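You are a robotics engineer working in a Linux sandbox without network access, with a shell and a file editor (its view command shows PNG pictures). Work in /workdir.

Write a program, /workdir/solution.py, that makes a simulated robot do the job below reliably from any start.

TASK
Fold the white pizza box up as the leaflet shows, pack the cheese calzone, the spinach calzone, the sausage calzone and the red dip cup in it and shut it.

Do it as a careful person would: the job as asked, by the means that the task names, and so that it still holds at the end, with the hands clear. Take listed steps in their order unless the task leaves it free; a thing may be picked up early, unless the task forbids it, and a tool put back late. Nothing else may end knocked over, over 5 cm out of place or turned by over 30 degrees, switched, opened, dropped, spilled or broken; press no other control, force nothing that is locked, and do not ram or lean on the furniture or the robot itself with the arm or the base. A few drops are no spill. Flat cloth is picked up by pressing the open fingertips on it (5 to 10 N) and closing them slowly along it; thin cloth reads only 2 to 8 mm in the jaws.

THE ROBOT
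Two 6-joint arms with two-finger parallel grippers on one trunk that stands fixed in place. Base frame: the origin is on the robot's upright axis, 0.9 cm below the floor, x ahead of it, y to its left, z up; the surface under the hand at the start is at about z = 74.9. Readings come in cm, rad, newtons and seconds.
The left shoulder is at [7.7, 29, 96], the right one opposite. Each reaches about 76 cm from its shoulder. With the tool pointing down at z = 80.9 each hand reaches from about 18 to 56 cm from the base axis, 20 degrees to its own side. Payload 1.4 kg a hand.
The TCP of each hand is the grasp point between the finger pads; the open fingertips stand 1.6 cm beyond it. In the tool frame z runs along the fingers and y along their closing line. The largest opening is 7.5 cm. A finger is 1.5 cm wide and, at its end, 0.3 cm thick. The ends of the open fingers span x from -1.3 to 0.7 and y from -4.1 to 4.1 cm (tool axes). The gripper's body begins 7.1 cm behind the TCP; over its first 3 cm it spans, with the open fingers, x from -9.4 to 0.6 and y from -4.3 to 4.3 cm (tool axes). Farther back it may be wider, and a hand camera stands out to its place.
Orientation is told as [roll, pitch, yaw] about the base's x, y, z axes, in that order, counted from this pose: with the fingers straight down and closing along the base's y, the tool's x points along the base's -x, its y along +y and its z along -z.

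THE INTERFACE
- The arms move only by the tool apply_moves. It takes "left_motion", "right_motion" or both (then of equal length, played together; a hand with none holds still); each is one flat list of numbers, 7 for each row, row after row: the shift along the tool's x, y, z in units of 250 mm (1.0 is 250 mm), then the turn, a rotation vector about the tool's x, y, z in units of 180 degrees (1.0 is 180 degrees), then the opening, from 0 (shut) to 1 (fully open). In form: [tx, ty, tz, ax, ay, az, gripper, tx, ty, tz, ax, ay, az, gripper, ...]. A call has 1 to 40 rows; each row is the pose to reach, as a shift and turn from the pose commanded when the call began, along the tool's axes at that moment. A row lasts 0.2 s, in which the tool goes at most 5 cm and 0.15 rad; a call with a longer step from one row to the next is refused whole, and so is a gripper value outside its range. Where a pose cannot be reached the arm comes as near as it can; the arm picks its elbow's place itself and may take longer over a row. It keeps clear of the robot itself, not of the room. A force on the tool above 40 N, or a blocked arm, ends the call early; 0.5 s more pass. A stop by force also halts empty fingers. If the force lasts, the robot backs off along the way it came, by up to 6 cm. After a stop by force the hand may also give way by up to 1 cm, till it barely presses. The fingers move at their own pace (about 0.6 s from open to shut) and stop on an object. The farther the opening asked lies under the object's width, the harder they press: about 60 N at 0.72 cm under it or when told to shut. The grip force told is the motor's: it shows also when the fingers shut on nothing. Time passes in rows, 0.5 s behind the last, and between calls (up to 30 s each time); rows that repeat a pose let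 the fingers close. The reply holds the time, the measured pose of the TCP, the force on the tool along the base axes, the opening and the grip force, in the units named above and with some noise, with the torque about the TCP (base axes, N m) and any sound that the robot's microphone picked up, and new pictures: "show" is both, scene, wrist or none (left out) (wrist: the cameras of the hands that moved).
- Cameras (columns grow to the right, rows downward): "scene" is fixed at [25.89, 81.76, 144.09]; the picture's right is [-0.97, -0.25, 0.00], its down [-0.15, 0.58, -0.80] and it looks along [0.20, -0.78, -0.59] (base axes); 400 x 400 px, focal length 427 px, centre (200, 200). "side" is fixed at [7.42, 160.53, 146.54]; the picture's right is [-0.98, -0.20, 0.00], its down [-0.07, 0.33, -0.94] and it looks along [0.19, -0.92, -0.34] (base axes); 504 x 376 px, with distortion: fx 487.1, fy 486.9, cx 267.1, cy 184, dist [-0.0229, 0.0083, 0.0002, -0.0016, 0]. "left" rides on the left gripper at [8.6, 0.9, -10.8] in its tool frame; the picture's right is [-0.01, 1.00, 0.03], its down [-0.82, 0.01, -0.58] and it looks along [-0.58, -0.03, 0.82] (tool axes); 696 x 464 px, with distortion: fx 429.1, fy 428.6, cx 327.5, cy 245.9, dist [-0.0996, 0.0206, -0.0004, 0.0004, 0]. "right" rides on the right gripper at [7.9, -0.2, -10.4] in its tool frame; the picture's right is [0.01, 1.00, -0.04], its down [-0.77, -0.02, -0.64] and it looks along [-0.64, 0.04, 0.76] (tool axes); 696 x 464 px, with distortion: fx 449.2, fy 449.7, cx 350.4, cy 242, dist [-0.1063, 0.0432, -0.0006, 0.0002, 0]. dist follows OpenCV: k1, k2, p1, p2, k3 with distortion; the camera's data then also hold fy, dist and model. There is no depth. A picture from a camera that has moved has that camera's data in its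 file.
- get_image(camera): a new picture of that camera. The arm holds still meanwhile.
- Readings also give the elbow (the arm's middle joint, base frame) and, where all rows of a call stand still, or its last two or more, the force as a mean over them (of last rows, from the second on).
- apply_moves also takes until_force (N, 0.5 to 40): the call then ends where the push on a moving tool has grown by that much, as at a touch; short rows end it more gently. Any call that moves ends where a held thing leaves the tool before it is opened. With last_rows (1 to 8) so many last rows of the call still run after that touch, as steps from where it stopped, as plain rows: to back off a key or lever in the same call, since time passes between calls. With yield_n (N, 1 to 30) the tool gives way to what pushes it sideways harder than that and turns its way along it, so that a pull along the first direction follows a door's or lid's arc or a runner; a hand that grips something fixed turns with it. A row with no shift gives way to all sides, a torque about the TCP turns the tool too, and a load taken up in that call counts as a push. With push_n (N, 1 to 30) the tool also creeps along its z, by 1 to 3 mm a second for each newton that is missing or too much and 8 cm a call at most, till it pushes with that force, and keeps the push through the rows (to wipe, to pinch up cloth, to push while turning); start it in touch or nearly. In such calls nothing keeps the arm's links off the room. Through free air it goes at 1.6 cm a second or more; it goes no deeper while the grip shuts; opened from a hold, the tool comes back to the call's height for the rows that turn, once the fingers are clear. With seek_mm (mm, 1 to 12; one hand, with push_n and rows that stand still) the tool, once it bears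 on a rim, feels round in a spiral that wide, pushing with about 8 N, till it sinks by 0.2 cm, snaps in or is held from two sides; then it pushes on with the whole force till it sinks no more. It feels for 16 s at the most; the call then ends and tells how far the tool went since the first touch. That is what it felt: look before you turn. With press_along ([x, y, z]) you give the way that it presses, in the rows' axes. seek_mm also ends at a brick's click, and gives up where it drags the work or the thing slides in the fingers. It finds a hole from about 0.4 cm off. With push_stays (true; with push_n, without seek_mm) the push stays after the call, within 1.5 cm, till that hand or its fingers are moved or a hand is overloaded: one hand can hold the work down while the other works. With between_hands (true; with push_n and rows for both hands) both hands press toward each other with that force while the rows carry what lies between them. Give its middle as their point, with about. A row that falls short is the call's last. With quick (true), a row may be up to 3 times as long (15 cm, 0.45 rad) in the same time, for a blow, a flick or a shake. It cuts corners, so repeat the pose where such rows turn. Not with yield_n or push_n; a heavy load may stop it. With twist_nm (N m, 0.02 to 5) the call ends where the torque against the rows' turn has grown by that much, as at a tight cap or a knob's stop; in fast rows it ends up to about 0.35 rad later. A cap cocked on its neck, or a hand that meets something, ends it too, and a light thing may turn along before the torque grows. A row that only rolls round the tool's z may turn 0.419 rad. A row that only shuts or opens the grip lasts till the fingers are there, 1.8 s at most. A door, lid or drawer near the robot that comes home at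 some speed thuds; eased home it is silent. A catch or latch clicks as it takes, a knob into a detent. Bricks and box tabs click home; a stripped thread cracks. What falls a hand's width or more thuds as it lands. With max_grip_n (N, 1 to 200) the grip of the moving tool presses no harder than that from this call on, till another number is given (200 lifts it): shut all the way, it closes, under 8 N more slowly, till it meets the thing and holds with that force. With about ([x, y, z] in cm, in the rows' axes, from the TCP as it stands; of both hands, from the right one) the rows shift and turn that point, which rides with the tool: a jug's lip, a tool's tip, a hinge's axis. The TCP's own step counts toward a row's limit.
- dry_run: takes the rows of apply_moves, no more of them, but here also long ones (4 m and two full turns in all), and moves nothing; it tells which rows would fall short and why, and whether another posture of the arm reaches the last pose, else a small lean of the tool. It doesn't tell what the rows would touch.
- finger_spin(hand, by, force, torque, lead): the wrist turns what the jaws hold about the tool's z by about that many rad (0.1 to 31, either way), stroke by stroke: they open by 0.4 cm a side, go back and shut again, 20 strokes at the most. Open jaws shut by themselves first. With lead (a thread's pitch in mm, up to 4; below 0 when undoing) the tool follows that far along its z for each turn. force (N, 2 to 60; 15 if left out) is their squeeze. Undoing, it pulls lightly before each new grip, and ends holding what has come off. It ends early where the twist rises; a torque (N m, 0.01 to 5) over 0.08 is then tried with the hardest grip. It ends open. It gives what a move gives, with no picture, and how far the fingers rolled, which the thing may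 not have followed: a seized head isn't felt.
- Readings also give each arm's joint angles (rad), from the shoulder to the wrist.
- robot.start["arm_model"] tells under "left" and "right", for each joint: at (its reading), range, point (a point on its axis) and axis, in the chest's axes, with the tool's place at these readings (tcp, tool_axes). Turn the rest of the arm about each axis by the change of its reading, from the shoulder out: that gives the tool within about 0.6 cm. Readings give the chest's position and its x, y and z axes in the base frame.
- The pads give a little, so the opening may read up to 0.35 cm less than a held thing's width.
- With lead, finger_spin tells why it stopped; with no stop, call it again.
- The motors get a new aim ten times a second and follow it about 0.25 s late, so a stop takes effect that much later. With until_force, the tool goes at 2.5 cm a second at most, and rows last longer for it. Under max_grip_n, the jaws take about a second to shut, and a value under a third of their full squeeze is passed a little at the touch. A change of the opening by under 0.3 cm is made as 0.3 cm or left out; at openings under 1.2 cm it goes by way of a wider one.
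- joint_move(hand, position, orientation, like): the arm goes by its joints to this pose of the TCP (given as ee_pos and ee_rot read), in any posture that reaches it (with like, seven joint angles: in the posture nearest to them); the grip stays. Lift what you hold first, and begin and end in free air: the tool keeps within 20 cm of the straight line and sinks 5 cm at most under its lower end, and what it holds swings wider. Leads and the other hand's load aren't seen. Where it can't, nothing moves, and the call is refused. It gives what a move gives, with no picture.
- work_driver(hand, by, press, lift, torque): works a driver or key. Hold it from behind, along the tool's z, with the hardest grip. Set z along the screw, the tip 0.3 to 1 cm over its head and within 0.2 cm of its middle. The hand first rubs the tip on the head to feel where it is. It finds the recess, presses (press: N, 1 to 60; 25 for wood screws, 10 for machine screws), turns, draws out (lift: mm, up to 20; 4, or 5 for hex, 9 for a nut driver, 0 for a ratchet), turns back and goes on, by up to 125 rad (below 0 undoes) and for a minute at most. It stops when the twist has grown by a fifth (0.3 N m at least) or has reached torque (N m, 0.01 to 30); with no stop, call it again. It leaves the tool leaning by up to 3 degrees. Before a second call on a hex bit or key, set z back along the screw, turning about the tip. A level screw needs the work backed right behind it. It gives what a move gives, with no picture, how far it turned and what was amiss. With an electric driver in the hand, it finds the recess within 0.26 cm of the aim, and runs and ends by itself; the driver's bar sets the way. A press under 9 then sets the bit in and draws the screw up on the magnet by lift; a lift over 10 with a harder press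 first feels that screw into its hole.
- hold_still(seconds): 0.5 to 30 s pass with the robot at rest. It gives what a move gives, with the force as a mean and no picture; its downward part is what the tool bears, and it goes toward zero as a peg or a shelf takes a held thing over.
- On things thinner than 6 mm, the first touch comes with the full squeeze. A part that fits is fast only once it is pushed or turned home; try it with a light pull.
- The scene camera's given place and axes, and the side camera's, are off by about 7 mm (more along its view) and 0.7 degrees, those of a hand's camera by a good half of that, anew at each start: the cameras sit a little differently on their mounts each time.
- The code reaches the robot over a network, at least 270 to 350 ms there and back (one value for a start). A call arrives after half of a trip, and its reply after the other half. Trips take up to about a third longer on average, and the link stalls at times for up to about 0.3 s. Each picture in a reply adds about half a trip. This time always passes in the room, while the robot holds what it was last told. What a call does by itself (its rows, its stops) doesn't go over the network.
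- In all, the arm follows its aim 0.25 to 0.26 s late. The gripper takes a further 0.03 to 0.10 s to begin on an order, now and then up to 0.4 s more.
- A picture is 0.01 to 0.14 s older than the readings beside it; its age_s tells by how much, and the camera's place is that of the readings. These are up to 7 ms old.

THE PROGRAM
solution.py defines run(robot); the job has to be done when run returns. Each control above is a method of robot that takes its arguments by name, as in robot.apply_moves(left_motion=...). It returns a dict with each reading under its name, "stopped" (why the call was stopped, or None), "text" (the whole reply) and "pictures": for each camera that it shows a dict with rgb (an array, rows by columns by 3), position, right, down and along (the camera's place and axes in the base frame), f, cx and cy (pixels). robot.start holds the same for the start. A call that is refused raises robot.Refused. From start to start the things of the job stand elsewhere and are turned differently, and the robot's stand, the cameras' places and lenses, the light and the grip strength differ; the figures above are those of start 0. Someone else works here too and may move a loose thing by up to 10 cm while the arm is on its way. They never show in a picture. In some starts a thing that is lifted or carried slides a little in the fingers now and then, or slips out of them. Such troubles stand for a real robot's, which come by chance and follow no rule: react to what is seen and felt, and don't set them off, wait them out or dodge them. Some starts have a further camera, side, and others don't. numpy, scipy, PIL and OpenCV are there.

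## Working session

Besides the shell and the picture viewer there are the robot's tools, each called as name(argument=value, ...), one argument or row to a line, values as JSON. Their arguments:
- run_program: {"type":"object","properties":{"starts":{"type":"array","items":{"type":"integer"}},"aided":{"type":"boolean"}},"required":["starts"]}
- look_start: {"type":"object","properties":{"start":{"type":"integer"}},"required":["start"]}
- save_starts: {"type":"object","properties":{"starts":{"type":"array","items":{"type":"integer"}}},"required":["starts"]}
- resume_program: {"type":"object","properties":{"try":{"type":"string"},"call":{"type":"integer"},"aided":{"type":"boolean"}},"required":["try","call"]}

Start 0 reads:
clock: 0.0
left_ee_pos: [30.63, 13.15, 99.73]
left_ee_rot: [-0.01, -0.007, -0.012]
left_contact_force: [-0.1, 0.0, 0.0]
left_ft_torque: [0.0, 0.0, -0.01]
left_grip_width: 7.5
left_gripper_force: 0.0
left_joint angles: [0.525, 0.237, 0.0, 1.489, 1.405, 1.566, 0.513]
left_elbow: [13.1, 25.89, 121.7]
right_ee_pos: [28.97, -16.39, 99.63]
right_ee_rot: [0.023, -0.004, 0.011]
right_contact_force: [0.2, 0.1, 0.6]
right_ft_torque: [0.0, -0.01, 0.04]
right_grip_width: 7.5
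right_gripper_force: 0.1
right_joint angles: [0.454, 0.119, 0.0, 1.635, 1.375, 1.553, 0.442]
right_elbow: [10.6, -27.81, 122.19]
chest position: [-0.0, 0.0, 95.98]
chest axes: [[1.0, 0.0, 0.0], [0.0, 1.0, 0.0], [0.0, 0.0, 1.0]]
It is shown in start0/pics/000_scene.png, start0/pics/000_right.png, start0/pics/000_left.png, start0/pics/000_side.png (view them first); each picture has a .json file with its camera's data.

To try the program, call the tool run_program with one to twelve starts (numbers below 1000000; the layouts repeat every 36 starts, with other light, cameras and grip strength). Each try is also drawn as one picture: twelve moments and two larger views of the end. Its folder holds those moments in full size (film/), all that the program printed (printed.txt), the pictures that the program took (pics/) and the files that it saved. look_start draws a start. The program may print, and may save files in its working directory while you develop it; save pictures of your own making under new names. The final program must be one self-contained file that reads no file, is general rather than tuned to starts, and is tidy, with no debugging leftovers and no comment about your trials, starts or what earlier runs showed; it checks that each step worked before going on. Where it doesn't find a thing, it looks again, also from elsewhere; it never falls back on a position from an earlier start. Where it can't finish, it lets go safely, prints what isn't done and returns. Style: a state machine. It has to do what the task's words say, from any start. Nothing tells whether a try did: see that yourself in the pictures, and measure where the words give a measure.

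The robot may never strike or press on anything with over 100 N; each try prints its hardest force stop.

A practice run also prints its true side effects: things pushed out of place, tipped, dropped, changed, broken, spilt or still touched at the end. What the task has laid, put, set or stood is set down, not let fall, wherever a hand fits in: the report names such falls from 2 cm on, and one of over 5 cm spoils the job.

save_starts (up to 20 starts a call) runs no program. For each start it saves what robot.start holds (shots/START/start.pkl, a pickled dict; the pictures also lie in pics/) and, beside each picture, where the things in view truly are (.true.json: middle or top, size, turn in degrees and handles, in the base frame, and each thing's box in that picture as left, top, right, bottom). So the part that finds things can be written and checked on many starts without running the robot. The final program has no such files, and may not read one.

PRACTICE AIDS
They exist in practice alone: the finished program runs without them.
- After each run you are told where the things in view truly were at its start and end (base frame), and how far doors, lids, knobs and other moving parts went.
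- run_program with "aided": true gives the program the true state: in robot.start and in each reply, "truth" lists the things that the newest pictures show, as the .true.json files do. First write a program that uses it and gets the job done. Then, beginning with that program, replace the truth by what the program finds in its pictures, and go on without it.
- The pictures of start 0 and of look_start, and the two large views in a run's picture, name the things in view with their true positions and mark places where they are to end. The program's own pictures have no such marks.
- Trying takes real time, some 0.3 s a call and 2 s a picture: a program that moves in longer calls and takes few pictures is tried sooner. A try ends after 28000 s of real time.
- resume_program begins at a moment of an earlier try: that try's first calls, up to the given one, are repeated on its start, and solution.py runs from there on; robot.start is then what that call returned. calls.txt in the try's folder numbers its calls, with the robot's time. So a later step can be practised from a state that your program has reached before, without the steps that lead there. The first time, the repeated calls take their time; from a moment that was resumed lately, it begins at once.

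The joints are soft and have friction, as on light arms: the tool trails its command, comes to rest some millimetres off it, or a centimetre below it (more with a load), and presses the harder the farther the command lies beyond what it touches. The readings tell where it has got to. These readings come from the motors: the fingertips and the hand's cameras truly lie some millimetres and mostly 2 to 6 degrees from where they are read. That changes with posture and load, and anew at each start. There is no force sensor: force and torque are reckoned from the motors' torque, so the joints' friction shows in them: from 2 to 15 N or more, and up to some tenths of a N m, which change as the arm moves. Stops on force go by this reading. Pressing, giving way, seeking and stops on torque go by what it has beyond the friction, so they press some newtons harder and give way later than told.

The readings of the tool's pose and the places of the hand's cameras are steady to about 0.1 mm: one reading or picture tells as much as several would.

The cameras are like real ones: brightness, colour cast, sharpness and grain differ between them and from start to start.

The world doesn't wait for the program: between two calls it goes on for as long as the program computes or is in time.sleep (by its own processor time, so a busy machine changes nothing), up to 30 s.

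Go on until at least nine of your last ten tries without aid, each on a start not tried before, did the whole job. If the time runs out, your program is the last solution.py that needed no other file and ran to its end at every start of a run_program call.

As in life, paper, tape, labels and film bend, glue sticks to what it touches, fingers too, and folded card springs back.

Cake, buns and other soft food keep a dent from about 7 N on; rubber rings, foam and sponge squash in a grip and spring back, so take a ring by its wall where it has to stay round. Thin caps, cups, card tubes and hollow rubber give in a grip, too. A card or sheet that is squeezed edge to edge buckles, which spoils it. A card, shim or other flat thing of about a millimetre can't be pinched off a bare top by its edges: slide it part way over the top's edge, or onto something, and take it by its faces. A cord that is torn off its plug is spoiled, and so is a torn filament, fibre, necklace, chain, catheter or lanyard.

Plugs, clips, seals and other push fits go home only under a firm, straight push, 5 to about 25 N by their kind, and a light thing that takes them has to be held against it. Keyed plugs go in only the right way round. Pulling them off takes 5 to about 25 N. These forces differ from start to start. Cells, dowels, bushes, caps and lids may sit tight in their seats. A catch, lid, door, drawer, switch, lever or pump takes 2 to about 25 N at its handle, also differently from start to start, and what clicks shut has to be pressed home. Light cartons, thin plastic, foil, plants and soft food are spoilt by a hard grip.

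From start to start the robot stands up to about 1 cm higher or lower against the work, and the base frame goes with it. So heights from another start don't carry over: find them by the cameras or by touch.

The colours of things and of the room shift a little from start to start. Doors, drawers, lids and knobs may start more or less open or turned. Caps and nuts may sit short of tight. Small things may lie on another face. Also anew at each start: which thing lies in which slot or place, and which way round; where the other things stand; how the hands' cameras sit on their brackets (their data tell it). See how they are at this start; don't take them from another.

```bash
cd /workdir; ls -laR . | head -50; for f in start0/pics/*.json; do echo $f; cat $f; echo; done; nproc; free -g; python3 -V
```

```text
.:
total 16
drwxr-xr-x  4 agent agent 4096 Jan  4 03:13 .
drwxr-xr-x 22 root  root  4096 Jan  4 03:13 ..
drwxr-xr-x  2 agent agent 4096 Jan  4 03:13 pics
drwxr-xr-x  3 agent agent 4096 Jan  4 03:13 start0

./pics:
total 8
drwxr-xr-x 2 agent agent 4096 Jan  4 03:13 .
drwxr-xr-x 4 agent agent 4096 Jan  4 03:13 ..

./start0:
total 12
drwxr-xr-x 3 agent agent 4096 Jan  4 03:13 .
drwxr-xr-x 4 agent agent 4096 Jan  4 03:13 ..
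drwxr-xr-x 2 agent agent 4096 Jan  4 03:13 pics

./start0/pics:
total 1448
drwxr-xr-x 2 agent agent   4096 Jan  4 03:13 .
drwxr-xr-x 3 agent agent   4096 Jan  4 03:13 ..
-rw-r--r-- 1 agent agent    274 Jan  1  1970 000_left.json
-rw-r--r-- 1 agent agent 435478 Jan  1  1970 000_left.png
-rw-r--r-- 1 agent agent    276 Jan  1  1970 000_right.json
-rw-r--r-- 1 agent agent 420089 Jan  1  1970 000_right.png
-rw-r--r-- 1 agent agent    197 Jan  1  1970 000_scene.json
-rw-r--r-- 1 agent agent 266810 Jan  1  1970 000_scene.png
-rw-r--r-- 1 agent agent    272 Jan  1  1970 000_side.json
-rw-r--r-- 1 agent agent 327000 Jan  1  1970 000_side.png
start0/pics/000_left.json
{"position": [21.98, 14.39, 110.51], "right": [0.0173, 0.999, -0.042], "down": [0.8122, 0.0104, 0.5832], "along": [0.5831, -0.0442, -0.8112], "f": 429.1, "cx": 327.5, "cy": 245.9, "fy": 428.6, "dist": [-0.0996, 0.0206, -0.0004, 0.0004, 0], "model": "radial", "age_s": 0.033}
start0/pics/000_right.json
{"position": [20.96, -16.92, 109.97], "right": [-0.0186, 0.9976, 0.0669], "down": [0.7639, -0.0291, 0.6448], "along": [0.6452, 0.0631, -0.7614], "f": 449.2, "cx": 350.4, "cy": 242.0, "fy": 449.7, "dist": [-0.1063, 0.0432, -0.0006, 0.0002, 0], "model": "radial", "age_s": 0.03}
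start0/pics/000_scene.json
{"position": [25.89, 81.76, 144.09], "right": [-0.9691, -0.2466, 0.0], "down": [-0.1465, 0.5758, -0.8044], "along": [0.1983, -0.7795, -0.5941], "f": 426.6, "cx": 200.0, "cy": 200.0, "age_s": 0.093}
start0/pics/000_side.json
{"position": [7.42, 160.53, 146.54], "right": [-0.979, -0.204, 0.0], "down": [-0.0696, 0.3341, -0.94], "along": [0.1917, -0.9202, -0.3412], "f": 487.1, "cx": 267.1, "cy": 184.0, "fy": 486.9, "dist": [-0.0229, 0.0083, 0.0002, -0.0016, 0], "model": "radial", "age_s": 0.099}
2
               total        used        free      shared  buff/cache   available
Mem:               3           0           3           0           0           3
Swap:              0           0           0
Python 3.13.15
```

View /workdir/start0/pics/000_scene.png

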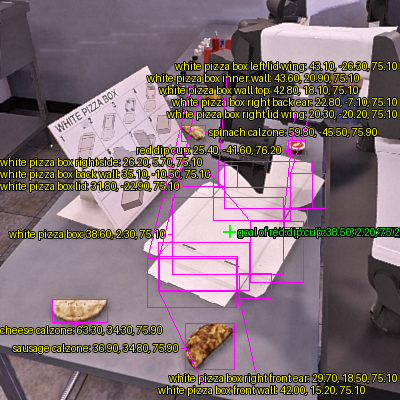

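View /workdir/start0/pics/000_right.png

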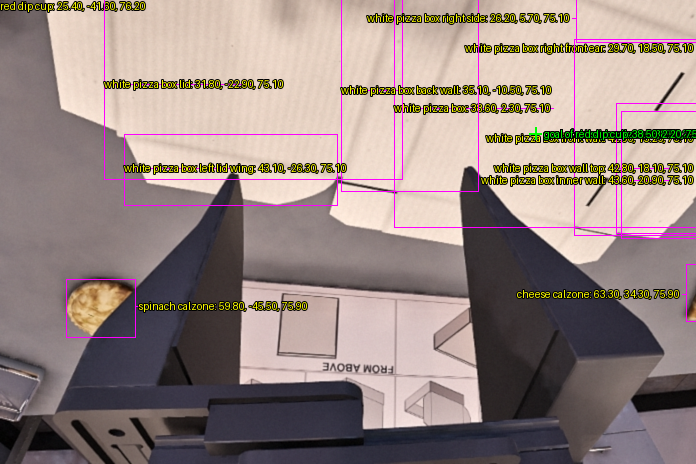

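View /workdir/start0/pics/000_left.png

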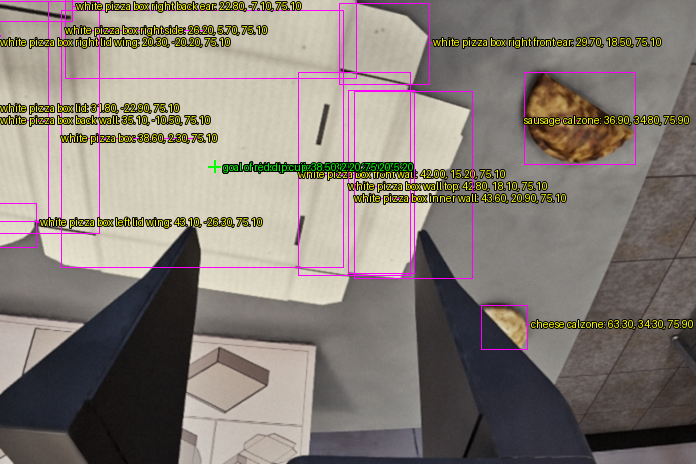

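View /workdir/start0/pics/000_side.png

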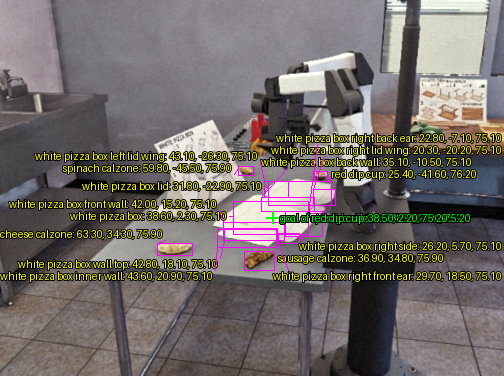

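save_starts(
  starts=[0,1,2,3,4,5,6,7,8,9,10,11,12,13,14,15,16,17],
)

```text
shots/0: start.pkl, pics/000_scene.true.json, pics/000_right.true.json, pics/000_left.true.json, pics/000_side.true.json
shots/1: start.pkl, pics/000_scene.true.json, pics/000_right.true.json, pics/000_left.true.json, pics/000_side.true.json
shots/2: start.pkl, pics/000_scene.true.json, pics/000_right.true.json, pics/000_left.true.json, pics/000_side.true.json
shots/3: start.pkl, pics/000_scene.true.json, pics/000_right.true.json, pics/000_left.true.json, pics/000_side.true.json
shots/4: start.pkl, pics/000_scene.true.json, pics/000_right.true.json, pics/000_left.true.json, pics/000_side.true.json
shots/5: start.pkl, pics/000_scene.true.json, pics/000_right.true.json, pics/000_left.true.json, pics/000_side.true.json
shots/6: start.pkl, pics/000_scene.true.json, pics/000_right.true.json, pics/000_left.true.json, pics/000_side.true.json
shots/7: start.pkl, pics/000_scene.true.json, pics/000_right.true.json, pics/000_left.true.json, pics/000_side.true.json
shots/8: start.pkl, pics/000_scene.true.json, pics/000_right.true.json, pics/000_left.true.json, pics/000_side.true.json
shots/9: start.pkl, pics/000_scene.true.json, pics/000_right.true.json, pics/000_left.true.json, pics/000_side.true.json
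shots/10: start.pkl, pics/000_scene.true.json, pics/000_right.true.json, pics/000_left.true.json, pics/000_side.true.json
shots/11: start.pkl, pics/000_scene.true.json, pics/000_right.true.json, pics/000_left.true.json, pics/000_side.true.json
shots/12: start.pkl, pics/000_scene.true.json, pics/000_right.true.json, pics/000_left.true.json, pics/000_side.true.json
shots/13: start.pkl, pics/000_scene.true.json, pics/000_right.true.json, pics/000_left.true.json, pics/000_side.true.json
shots/14: start.pkl, pics/000_scene.true.json, pics/000_right.true.json, pics/000_left.true.json, pics/000_side.true.json
shots/15: start.pkl, pics/000_scene.true.json, pics/000_right.true.json, pics/000_left.true.json, pics/000_side.true.json
shots/16: start.pkl, pics/000_scene.true.json, pics/000_right.true.json, pics/000_left.true.json, pics/000_side.true.json
shots/17: start.pkl, pics/000_scene.true.json, pics/000_right.true.json, pics/000_left.true.json, pics/000_side.true.json
```

```bash
cd /workdir; ls shots/0 shots/0/pics; cat shots/0/pics/000_scene.true.json; echo; python3 -c "
import pickle
s=pickle.load(open('shots/0/start.pkl','rb'))
for k,v in s.items():
    if k=='pictures':
        for c,p in v.items(): print(c,{kk:(vv if kk!='rgb' else vv.shape) for kk,vv in p.items()})
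    else: print(k,repr(v))
"; pip list 2>/dev/null
```

```text
shots/0:
pics
start.pkl

shots/0/pics:
000_left.json
000_left.png
000_left.true.json
000_right.json
000_right.png
000_right.true.json
000_scene.json
000_scene.png
000_scene.true.json
000_side.json
000_side.png
000_side.true.json
{"time_s": 0.0, "things": [{"name": "white pizza box", "centre": [38.6, 2.3, 75.1], "size": [20.3, 21.3, 0.3], "yaw": 165.0, "tilt": 0, "foot_top_z": [74.9, 75.2], "box": [172, 197, 283, 274]}, {"name": "cheese calzone", "centre": [63.3, 34.3, 75.9], "size": [10.8, 5.3, 2.1], "yaw": 14.0, "tilt": 0, "foot_top_z": [74.9, 77.0], "box": [52, 299, 107, 322]}, {"name": "white pizza box inside", "top": [38.5, 2.2, 75.2], "size": [17.6, 17.6], "yaw": 165.0}, {"name": "spinach calzone", "centre": [59.8, -45.5, 75.9], "size": [10.8, 5.3, 2.1], "yaw": 137.0, "tilt": 0, "foot_top_z": [74.9, 77.0], "box": [181, 125, 205, 141]}, {"name": "sausage calzone", "centre": [36.9, 34.8, 75.9], "size": [10.8, 5.3, 2.1], "yaw": -119.0, "tilt": 0, "foot_top_z": [74.9, 77.0], "box": [185, 323, 234, 369]}, {"name": "red dip cup", "centre": [25.4, -41.6, 76.2], "size": [5.6, 5.6, 2.6], "yaw": 39.0, "tilt": 0, "foot_top_z": [74.9, 77.5], "box": [288, 140, 305, 155]}, {"name": "white pizza box right front ear", "centre": [29.7, 18.5, 75.1], "handles": [[30.7, 20.5, 75.1]], "moves": "turns", "axis": [0.97, -0.26, 0.0], "pivot": [28.8, 15.6, 75.1], "now": -0.0, "shut_open": [90.0, 0.0], "box": [239, 273, 271, 298]}, {"name": "white pizza box lid", "centre": [31.8, -22.9, 75.1], "moves": "turns", "axis": [-0.97, 0.26, 0.0], "pivot": [34.4, -13.1, 75.1], "now": 0.0, "shut_open": [90.0, 0.0], "box": [224, 161, 312, 208]}, {"name": "white pizza box back wall", "centre": [35.1, -10.5, 75.1], "moves": "turns", "axis": [-0.97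, 0.26, 0.0], "pivot": [35.8, -8.0, 75.1], "now": -0.0, "shut_open": [90.0, 0.0], "box": [213, 187, 290, 220]}, {"name": "white pizza box right side", "centre": [26.2, 5.7, 75.1], "moves": "turns", "axis": [0.26, 0.97, 0.0], "pivot": [28.8, 5.0, 75.1], "now": 0.0, "shut_open": [90.0, 0.0], "box": [250, 221, 303, 282]}, {"name": "white pizza box right lid wing", "centre": [20.3, -20.2, 75.1], "handles": [[18.4, -20.9, 75.1]], "moves": "turns", "axis": [0.26, 0.97, 0.0], "pivot": [22.4, -20.4, 75.1], "now": 0.0, "shut_open": [90.0, 0.0], "box": [290, 173, 325, 208]}, {"name": "white pizza box right back ear", "centre": [22.8, -7.1, 75.1], "handles": [[22.6, -9.4, 75.1]], "moves": "turns", "axis": [-0.97, 0.26, 0.0], "pivot": [23.5, -4.3, 75.1], "now": 0.0, "shut_open": [90.0, 0.0], "box": [284, 209, 307, 227]}, {"name": "white pizza box front wall", "centre": [42.0, 15.2, 75.1], "moves": "turns", "axis": [0.97, -0.26, 0.0], "pivot": [41.4, 12.6, 75.1], "now": -0.0, "shut_open": [90.0, 0.0], "box": [158, 242, 249, 290]}, {"name": "white pizza box wall top", "centre": [42.8, 18.1, 75.1], "moves": "turns", "axis": [0.97, -0.26, 0.0], "pivot": [42.7, 17.7, 75.1], "now": -0.0, "shut_open": [90.0, 0.0], "box": [159, 256, 237, 291]}, {"name": "white pizza box inner wall", "centre": [43.6, 20.9, 75.1], "handles": [[44.1, 22.7, 75.1]], "moves": "turns", "axis": [0.97, -0.26, 0.0], "pivot": [42.9, 18.4, 75.1], "now": 0.0, "shut_open": [90.0, 0.0], "box": [147, 258, 236, 307]}, {"name": "white pizza box left lid wing", "centre": [43.1, -26.3, 75.1], "handles": [[44.3, -27.9, 75.1]], "moves": "turns", "axis": [-0.26, -0.97, 0.0], "pivot": [41.1, -25.4, 75.1], "now": 0.0, "shut_open": [90.0, 0.0], "box": [218, 165, 237, 187]}]}
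stopped None
text 'clock: 0.0\nleft_ee_pos: [30.63, 13.15, 99.73]\nleft_ee_rot: [-0.01, -0.007, -0.012]\nleft_contact_force: [-0.1, 0.0, 0.0]\nleft_ft_torque: [0.0, 0.0, -0.01]\nleft_grip_width: 7.5\nleft_gripper_force: 0.0\nleft_joint angles: [0.525, 0.237, 0.0, 1.489, 1.405, 1.566, 0.513]\nleft_elbow: [13.1, 25.89, 121.7]\nright_ee_pos: [28.97, -16.39, 99.63]\nright_ee_rot: [0.023, -0.004, 0.011]\nright_contact_force: [0.2, 0.1, 0.6]\nright_ft_torque: [0.0, -0.01, 0.04]\nright_grip_width: 7.5\nright_gripper_force: 0.1\nright_joint angles: [0.454, 0.119, 0.0, 1.635, 1.375, 1.553, 0.442]\nright_elbow: [10.6, -27.81, 122.19]\nchest position: [-0.0, 0.0, 95.98]\nchest axes: [[1.0, 0.0, 0.0], [0.0, 1.0, 0.0], [0.0, 0.0, 1.0]]'
clock 0.0
left_ee_pos [30.63, 13.15, 99.73]
left_ee_rot [-0.01, -0.007, -0.012]
left_contact_force [-0.1, 0.0, 0.0]
left_ft_torque [0.0, 0.0, -0.01]
left_grip_width 7.5
left_gripper_force 0.0
left_joint angles [0.525, 0.237, 0.0, 1.489, 1.405, 1.566, 0.513]
left_elbow [13.1, 25.89, 121.7]
right_ee_pos [28.97, -16.39, 99.63]
right_ee_rot [0.023, -0.004, 0.011]
right_contact_force [0.2, 0.1, 0.6]
right_ft_torque [0.0, -0.01, 0.04]
right_grip_width 7.5
right_gripper_force 0.1
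right_joint angles [0.454, 0.119, 0.0, 1.635, 1.375, 1.553, 0.442]
right_elbow [10.6, -27.81, 122.19]
chest position [-0.0, 0.0, 95.98]
chest axes [[1.0, 0.0, 0.0], [0.0, 1.0, 0.0], [0.0, 0.0, 1.0]]
scene {'position': array([ 25.89,  81.76, 144.09]), 'right': array([-0.9691, -0.2466,  0.    ]), 'down': array([-0.1465,  0.5758, -0.8044]), 'along': array([ 0.1983, -0.7795, -0.5941]), 'f': 426.6, 'cx': 200.0, 'cy': 200.0, 'age_s': 0.093, 'rgb': (400, 400, 3)}
right {'position': array([ 20.96, -16.92, 109.97]), 'right': array([-0.0186,  0.9976,  0.0669]), 'down': array([ 0.7639, -0.0291,  0.6448]), 'along': array([ 0.6452,  0.0631, -0.7614]), 'f': 449.2, 'cx': 350.4, 'cy': 242.0, 'fy': 449.7, 'dist': array([-0.1063,  0.0432, -0.0006,  0.0002,  0.    ]), 'model': 'radial', 'age_s': 0.03, 'rgb': (464, 696, 3)}
left {'position': array([ 21.98,  14.39, 110.51]), 'right': array([ 0.0173,  0.999 , -0.042 ]), 'down': array([0.8122, 0.0104, 0.5832]), 'along': array([ 0.5831, -0.0442, -0.8112]), 'f': 429.1, 'cx': 327.5, 'cy': 245.9, 'fy': 428.6, 'dist': array([-0.0996,  0.0206, -0.0004,  0.0004,  0.    ]), 'model': 'radial', 'age_s': 0.033, 'rgb': (464, 696, 3)}
side {'position': array([  7.42, 160.53, 146.54]), 'right': array([-0.979, -0.204,  0.   ]), 'down': array([-0.0696,  0.3341, -0.94  ]), 'along': array([ 0.1917, -0.9202, -0.3412]), 'f': 487.1, 'cx': 267.1, 'cy': 184.0, 'fy': 486.9, 'dist': array([-0.0229,  0.0083,  0.0002, -0.0016,  0.    ]), 'model': 'radial', 'age_s': 0.099, 'rgb': (376, 504, 3)}
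arm_model {'left': {'at': [0.52517, 0.23736, 0.0, 1.48929, 1.40429, 1.56556, 0.51348], 'range': [[-2.58309, 3.01942], [-1.53589, 2.05949], [0.0, 0.0], [0.03491, 3.05433], [-1.53589, 1.53589], [0.03491, 3.10669], [-2.05949, 2.05949]], 'point': [[6.0, 30.0, -4.09], [7.73, 29.0, 0.0], [7.73, 29.0, 0.0], [13.1, 25.88, 25.66], [34.85, 13.28, 27.79], [38.33, 11.26, 20.43], [34.94, 13.21, 16.86]], 'axis': [[0.0, 0.0, -1.0], [0.5014, 0.8652, 0.0], [0.0, 0.0, 0.0], [0.5014, 0.8652, 0.0], [0.5014, 0.8652, 0.0], [0.8652, -0.5013, 0.0108], [-0.0067, 0.0099, 0.9999]], 'slides': [False, False, False, False, False, False, False], 'tcp': [30.63, 13.13, 3.73], 'tool_axes': [[-0.9999, 0.0118, -0.0068], [0.0118, 0.9999, -0.0098], [0.0067, -0.0099, -0.9999]]}, 'right': {'at': [0.45344, 0.11781, 0.0, 1.63555, 1.37549, 1.55247, 0.44209], 'range': [[-2.58309, 3.01942], [-1.53589, 2.05949], [0.0, 0.0], [0.03491, 3.05433], [-1.53589, 1.53589], [0.03491, 3.10669], [-2.05949, 2.05949]], 'point': [[6.0, -30.0, -4.09], [7.8, -29.12, 0.0], [7.8, -29.12, 0.0], [10.59, -27.76, 26.22], [33.23, -16.73, 27.67], [36.86, -14.96, 20.32], [33.32, -16.62, 16.74]], 'axis': [[0.0, 0.0, 1.0], [-0.438, 0.899, 0.0], [0.0, 0.0, 0.0], [-0.438, 0.899, 0.0], [-0.438, 0.899, 0.0], [-0.8989, -0.438, -0.0126], [0.0033, 0.022, -0.9998]], 'slides': [False, False, False, False, False, False, False], 'tcp': [28.97, -16.38, 3.63], 'tool_axes': [[-0.9999, -0.0113, -0.0036], [-0.0114, 0.9997, 0.0219], [0.0033, 0.022, -0.9998]]}}
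```

save_starts(
  starts=[18,19,20,21,22,23,24,25,26,27,28,29,30,31,32,33,34,35],
)

```text
shots/18: start.pkl, pics/000_scene.true.json, pics/000_right.true.json, pics/000_left.true.json, pics/000_side.true.json
shots/19: start.pkl, pics/000_scene.true.json, pics/000_right.true.json, pics/000_left.true.json, pics/000_side.true.json
shots/20: start.pkl, pics/000_scene.true.json, pics/000_right.true.json, pics/000_left.true.json, pics/000_side.true.json
shots/21: start.pkl, pics/000_scene.true.json, pics/000_right.true.json, pics/000_left.true.json, pics/000_side.true.json
shots/22: start.pkl, pics/000_scene.true.json, pics/000_right.true.json, pics/000_left.true.json, pics/000_side.true.json
shots/23: start.pkl, pics/000_scene.true.json, pics/000_right.true.json, pics/000_left.true.json, pics/000_side.true.json
shots/24: start.pkl, pics/000_scene.true.json, pics/000_right.true.json, pics/000_left.true.json, pics/000_side.true.json
shots/25: start.pkl, pics/000_scene.true.json, pics/000_right.true.json, pics/000_left.true.json, pics/000_side.true.json
shots/26: start.pkl, pics/000_scene.true.json, pics/000_right.true.json, pics/000_left.true.json, pics/000_side.true.json
shots/27: start.pkl, pics/000_scene.true.json, pics/000_right.true.json, pics/000_left.true.json, pics/000_side.true.json
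shots/28: start.pkl, pics/000_scene.true.json, pics/000_right.true.json, pics/000_left.true.json, pics/000_side.true.json
shots/29: start.pkl, pics/000_scene.true.json, pics/000_right.true.json, pics/000_left.true.json, pics/000_side.true.json
shots/30: start.pkl, pics/000_scene.true.json, pics/000_right.true.json, pics/000_left.true.json, pics/000_side.true.json
shots/31: start.pkl, pics/000_scene.true.json, pics/000_right.true.json, pics/000_left.true.json, pics/000_side.true.json
shots/32: start.pkl, pics/000_scene.true.json, pics/000_right.true.json, pics/000_left.true.json, pics/000_side.true.json
shots/33: start.pkl, pics/000_scene.true.json, pics/000_right.true.json, pics/000_left.true.json, pics/000_side.true.json
shots/34: start.pkl, pics/000_scene.true.json, pics/000_right.true.json, pics/000_left.true.json, pics/000_side.true.json
shots/35: start.pkl, pics/000_scene.true.json, pics/000_right.true.json, pics/000_left.true.json, pics/000_side.true.json
```

```bash
cd /workdir; mkdir -p tmp tools; cat > tools/mont.py <<'EOF'
import sys, cv2, numpy as np
def mont(files, out, cols, scale=1.0, labels=None):
    ims=[cv2.imread(f) if isinstance(f,str) else f for f in files]
    ims=[cv2.resize(i,None,fx=scale,fy=scale,interpolation=cv2.INTER_AREA if scale<1 else cv2.INTER_CUBIC) for i in ims]
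    h=max(i.shape[0] for i in ims); w=max(i.shape[1] for i in ims)
    rows=(len(ims)+cols-1)//cols
    M=np.zeros((rows*h,cols*w,3),np.uint8)
    for k,i in enumerate(ims):
        r,c=divmod(k,cols)
        M[r*h:r*h+i.shape[0],c*w:c*w+i.shape[1]]=i
        t=labels[k] if labels else (files[k][-28:] if isinstance(files[k],str) else '')
        cv2.putText(M,t,(c*w+3,r*h+13),cv2.FONT_HERSHEY_SIMPLEX,0.45,(0,0,0),3)
        cv2.putText(M,t,(c*w+3,r*h+13),cv2.FONT_HERSHEY_SIMPLEX,0.45,(0,255,255),1)
    cv2.imwrite(out,M)
if __name__=='__main__':
    mont(sys.argv[4:],sys.argv[1],int(sys.argv[2]),float(sys.argv[3]))
EOF
python3 tools/mont.py tmp/m.png 4 1 $(for i in $(seq 0 11); do echo shots/$i/pics/000_scene.png; done)
python3 tools/mont.py tmp/m2.png 1 3 shots/0/pics/000_scene.png
python3 - <<'EOF'
import json,glob,pickle,os
for i in range(36):
    T={}
    for f in glob.glob(f'shots/{i}/pics/*.true.json'):
        for t in json.load(open(f))['things']: T[t['name']]=t
    s=pickle.load(open(f'shots/{i}/start.pkl','rb'))
    b=T['white pizza box']
    print(i,b['centre'],b['size'],b['yaw'],'|',*[ (n[:3],T[n]['centre'][:2],T[n]['yaw'],T[n]['tilt']) if n in T else None for n in ['cheese calzone','spinach calzone','sausage calzone','red dip cup']], list(s['pictures'])[3:], s['pictures']['scene']['position'], [n for n in T if not n.startswith('white pizza box') and 'calz' not in n and n!='red dip cup'])
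EOF
```

```text
0 [38.6, 2.3, 75.1] [20.3, 21.3, 0.3] 165.0 | ('che', [63.3, 34.3], 14.0, 0) ('spi', [59.8, -45.5], 137.0, 0) ('sau', [36.9, 34.8], -119.0, 0) ('red', [25.4, -41.6], 39.0, 0) ['side'] [ 25.89  81.76 144.09] []
1 [44.6, 11.2, 73.4] [20.3, 21.3, 0.3] 159.0 | ('che', [59.7, -37.8], -35.0, 0) ('spi', [69.2, 30.2], 45.0, 0) ('sau', [31.9, 38.5], 71.0, 0) ('red', [30.1, -39.9], -95.0, 0) ['side'] [ 13.32  71.39 198.98] ['filling hopper']
2 [49.5, 4.4, 74.9] [20.3, 21.3, 0.3] 162.0 | ('che', [40.6, 34.6], -76.0, 0) ('spi', [61.3, 38.4], -29.0, 0) ('sau', [67.7, -34.8], 156.0, 0) ('red', [70.8, -42.8], -67.0, 0) ['side'] [ 14.94 -54.95 163.2 ] []
3 [42.3, 1.0, 75.1] [20.3, 21.3, 0.3] 167.0 | ('che', [54.0, -54.3], 153.0, 0) ('spi', [75.6, 29.1], -4.0, 0) ('sau', [49.2, 38.9], -42.0, 0) ('red', [24.9, -39.3], 67.0, 0) ['side'] [ 30.63  77.36 150.38] []
4 [47.8, 12.9, 74.3] [20.3, 21.3, 0.3] -167.0 | ('che', [53.7, 49.6], -90.0, 0) ('spi', [75.0, -23.3], -135.0, 0) ('sau', [39.9, 50.2], 90.0, 0) ('red', [49.9, -37.0], 29.0, 0) ['side'] [ 22.59  80.46 153.09] []
5 [33.0, 17.0, 75.0] [20.3, 21.3, 0.3] -177.0 | ('che', [51.8, 42.2], -169.0, 0) ('spi', [38.9, -45.2], 125.0, 0) ('sau', [24.7, 43.5], 169.0, 0) ('red', [41.9, -27.5], -160.0, 0) ['side'] [ 18.01 -83.28 142.96] []
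6 [43.3, -10.7, 73.7] [20.3, 21.3, 0.3] 155.0 | ('che', [39.5, 21.7], 51.0, 0) ('spi', [45.3, -64.2], 74.0, 0) ('sau', [55.2, 15.6], -79.0, 0) ('red', [25.7, -58.2], 47.0, 0) ['side'] [ 99.63 -36.13 163.12] []
7 [44.5, 5.7, 73.8] [20.3, 21.3, 0.3] 165.0 | ('che', [34.0, 35.0], 25.0, 0) ('spi', [49.7, 50.0], -79.0, 0) ('sau', [58.2, -32.2], 52.0, 0) ('red', [56.1, -42.5], 37.0, 0) ['side'] [ 59.42 -78.01 149.9 ] []
8 [29.1, 5.8, 75.0] [20.3, 21.3, 0.3] 176.0 | ('che', [23.6, 37.2], 95.0, 0) ('spi', [40.3, -55.7], 40.0, 0) ('sau', [60.9, 15.9], -48.0, 0) ('red', [15.9, -52.3], -179.0, 0) ['side'] [ 18.91  77.78 141.6 ] ['filling hopper']
9 [47.8, 8.8, 75.0] [20.3, 21.3, 0.3] 174.0 | ('che', [28.6, 37.2], 103.0, 0) ('spi', [31.0, 51.5], -177.0, 0) ('sau', [48.7, -47.2], -160.0, 0) ('red', [33.2, -33.5], 53.0, 0) ['side'] [ -36.4  -133.52  186.73] []
10 [42.4, 15.9, 74.4] [20.3, 21.3, 0.3] 144.0 | ('che', [41.8, 49.5], 107.0, 0) ('spi', [42.8, -36.3], -169.0, 0) ('sau', [74.8, 34.9], -80.0, 0) ('red', [58.1, -22.7], -137.0, 0) ['side'] [ -3.78 -30.02 170.04] ['filling hopper', 'yellow finger guard']
11 [35.1, 24.9, 74.3] [20.3, 21.3, 0.3] -179.0 | ('che', [57.2, -20.5], 58.0, 0) ('spi', [48.1, 52.4], 96.0, 0) ('sau', [30.3, 55.9], -27.0, 0) ('red', [35.5, -21.8], -22.0, 0) ['side'] [ 22.96 -41.36 167.32] []
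12 [38.2, 0.2, 74.5] [20.3, 21.3, 0.3] 161.0 | ('che', [32.9, -48.0], 39.0, 0) ('spi', [47.1, 36.2], -89.0, 0) ('sau', [70.1, 27.4], -158.0, 0) ('red', [45.0, -43.1], -61.0, 0) ['side'] [121.4  -13.06 148.4 ] ['filling hopper', 'yellow finger guard', 'slotted block']
13 [45.4, 5.5, 74.2] [20.3, 21.3, 0.3] -177.0 | ('che', [24.8, 33.7], -105.0, 0) ('spi', [63.7, -50.8], 0.0, 0) ('sau', [57.8, 42.8], 89.0, 0) ('red', [51.8, -41.0], -89.0, 0) ['side'] [123.32 -29.61 157.39] []
14 [30.9, 7.0, 74.5] [20.3, 21.3, 0.3] -141.0 | ('che', [47.7, 41.8], -4.0, 0) ('spi', [32.7, 47.2], -72.0, 0) ('sau', [60.7, -30.0], -110.0, 0) ('red', [51.5, -45.1], -151.0, 0) ['side'] [ 87.14 -59.92 148.89] ['leaflet', 'filling hopper']
15 [43.3, 8.7, 73.8] [20.3, 21.3, 0.3] -155.0 | ('che', [51.0, 50.4], 96.0, 0) ('spi', [46.3, -35.0], -2.0, 0) ('sau', [41.3, 47.8], -18.0, 0) ('red', [28.8, -19.1], 60.0, 0) ['side'] [ 29.62 -75.68 148.48] []
16 [37.2, 24.8, 75.0] [20.3, 21.3, 0.3] -155.0 | ('che', [43.7, 60.2], -10.0, 0) ('spi', [20.3, 53.2], 77.0, 0) ('sau', [50.4, -25.7], -153.0, 0) ('red', [40.4, -31.3], -75.0, 0) ['side'] [-15.21 115.36 167.32] []
17 [43.9, 6.2, 75.1] [20.3, 21.3, 0.3] -168.0 | ('che', [25.9, 32.6], -116.0, 0) ('spi', [46.2, 42.5], 97.0, 0) ('sau', [65.9, -33.4], -55.0, 0) ('red', [38.4, -35.6], -74.0, 0) ['side'] [110.49   7.22 153.49] []
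18 [39.9, 17.2, 74.6] [20.3, 21.3, 0.3] 179.0 | ('che', [41.4, 52.7], -9.0, 0) ('spi', [53.3, 48.8], 56.0, 0) ('sau', [35.0, -42.9], 136.0, 0) ('red', [29.2, -29.8], 164.0, 0) ['side'] [ 23.79 123.03 158.08] []
19 [49.1, 9.8, 74.9] [20.3, 21.3, 0.3] 173.0 | ('che', [46.2, 35.3], -166.0, 0) ('spi', [65.7, 48.4], 109.0, 0) ('sau', [65.0, -41.9], 44.0, 0) ('red', [66.8, -30.0], -57.0, 0) ['side'] [ 34.35 -72.95 152.69] []
20 [41.6, 26.4, 73.8] [20.3, 21.3, 0.3] 143.0 | ('che', [68.8, 51.7], -152.0, 0) ('spi', [56.4, -12.0], 165.0, 0) ('sau', [29.7, 53.6], 14.0, 0) ('red', [61.7, -35.3], -72.0, 0) ['side'] [ 17.85 -75.36 140.65] []
21 [49.9, 4.8, 74.5] [20.3, 21.3, 0.3] 153.0 | ('che', [71.8, 36.2], -106.0, 0) ('spi', [31.7, -42.6], 174.0, 0) ('sau', [46.0, 39.8], -56.0, 0) ('red', [57.3, -47.8], 101.0, 0) ['side'] [ 23.99  99.33 182.44] []
22 [41.6, 22.0, 73.5] [20.3, 21.3, 0.3] -177.0 | ('che', [31.1, -35.8], 66.0, 0) ('spi', [27.0, 52.6], 132.0, 0) ('sau', [55.5, 52.8], 137.0, 0) ('red', [32.7, -17.6], -81.0, 0) ['side'] [ 87.75 -27.38 173.44] []
23 [42.1, 4.7, 73.8] [20.3, 21.3, 0.3] 171.0 | ('che', [64.5, -38.2], -140.0, 0) ('spi', [39.8, 38.2], 61.0, 0) ('sau', [70.1, 36.4], -90.0, 0) ('red', [44.8, -42.4], -51.0, 0) ['side'] [106.9   16.14 164.71] []
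24 [48.0, 13.8, 73.8] [20.3, 21.3, 0.3] 161.0 | ('che', [53.6, 43.7], -164.0, 0) ('spi', [29.6, 37.0], -96.0, 0) ('sau', [58.4, -43.0], -98.0, 0) ('red', [38.5, -37.1], 1.0, 0) ['side'] [ 1.6000e-01 -1.4639e+02  1.8190e+02] []
25 [42.9, 12.0, 74.2] [20.3, 21.3, 0.3] -166.0 | ('che', [37.8, 40.8], 59.0, 0) ('spi', [58.5, 44.3], -174.0, 0) ('sau', [64.7, -42.7], 81.0, 0) ('red', [42.9, -39.3], -122.0, 0) ['side'] [ 37.84 -78.95 152.21] []
26 [46.6, 8.0, 74.0] [20.3, 21.3, 0.3] -155.0 | ('che', [52.5, 41.3], -163.0, 0) ('spi', [38.6, 38.6], -48.0, 0) ('sau', [74.1, -35.8], -10.0, 0) ('red', [38.3, -38.8], 140.0, 0) ['side'] [ 25.85 -70.27 158.96] []
27 [46.2, 2.9, 74.7] [20.3, 21.3, 0.3] 33.0 | ('che', [74.2, 37.8], -131.0, 0) ('spi', [55.2, -37.7], -88.0, 0) ('sau', [44.4, 44.4], 161.0, 0) ('red', [37.9, -24.6], 19.0, 0) ['side'] [ 65.79  75.6  156.73] []
28 [38.7, 10.2, 74.8] [20.3, 21.3, 0.3] -160.0 | ('che', [65.9, -23.8], 93.0, 0) ('spi', [35.0, 40.5], 86.0, 0) ('sau', [21.6, 43.4], 126.0, 0) ('red', [39.1, -40.0], 82.0, 0) ['side'] [-26.17 101.48 160.22] []
29 [45.3, 1.0, 74.0] [20.3, 21.3, 0.3] 174.0 | ('che', [46.8, 27.3], -25.0, 0) ('spi', [67.3, 27.2], -26.0, 0) ('sau', [58.1, -41.2], 1.0, 0) ('red', [43.9, -43.1], 96.0, 0) ['side'] [   5.47 -106.25  159.9 ] []
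30 [47.2, 19.0, 74.2] [20.3, 21.3, 0.3] 160.0 | ('che', [47.0, 53.4], -11.0, 0) ('spi', [74.5, 46.0], 108.0, 0) ('sau', [50.1, -34.3], 84.0, 0) ('red', [57.4, -11.9], 47.0, 0) ['side'] [  9.21  80.97 143.63] []
31 [43.9, -0.5, 74.9] [20.3, 21.3, 0.3] 178.0 | ('che', [25.8, 35.8], -81.0, 0) ('spi', [65.2, -23.2], 101.0, 0) ('sau', [50.8, 43.5], -128.0, 0) ('red', [62.9, -49.6], -151.0, 0) ['side'] [ 22.05 -62.78 173.7 ] []
32 [42.4, -8.6, 73.4] [20.3, 21.3, 0.3] -173.0 | ('che', [74.1, 15.5], -101.0, 0) ('spi', [43.1, -61.0], 81.0, 0) ('sau', [43.6, 25.1], -7.0, 0) ('red', [26.1, -40.1], -7.0, 0) ['side'] [ 25.91  67.57 196.93] []
33 [42.6, 5.1, 73.7] [20.3, 21.3, 0.3] 162.0 | ('che', [72.1, 27.6], -65.0, 0) ('spi', [57.3, 49.6], 163.0, 0) ('sau', [21.4, -38.3], 55.0, 0) ('red', [39.3, -42.6], 166.0, 0) ['side'] [-79.08 -78.53 188.12] ['leaflet']
34 [39.4, 1.6, 74.2] [20.3, 21.3, 0.3] 135.0 | ('che', [51.9, -46.7], -125.0, 0) ('spi', [63.8, 32.5], 82.0, 0) ('sau', [34.7, 33.8], 112.0, 0) ('red', [32.5, -42.9], 46.0, 0) ['side'] [ 99.28 -15.89 166.7 ] []
35 [51.0, 15.6, 74.6] [20.3, 21.3, 0.3] 176.0 | ('che', [45.9, 46.6], 45.0, 0) ('spi', [70.9, 42.2], 132.0, 0) ('sau', [42.7, -33.0], -145.0, 0) ('red', [52.8, -47.5], 81.0, 0) ['side'] [ 32.64 -82.85 145.59] []
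```

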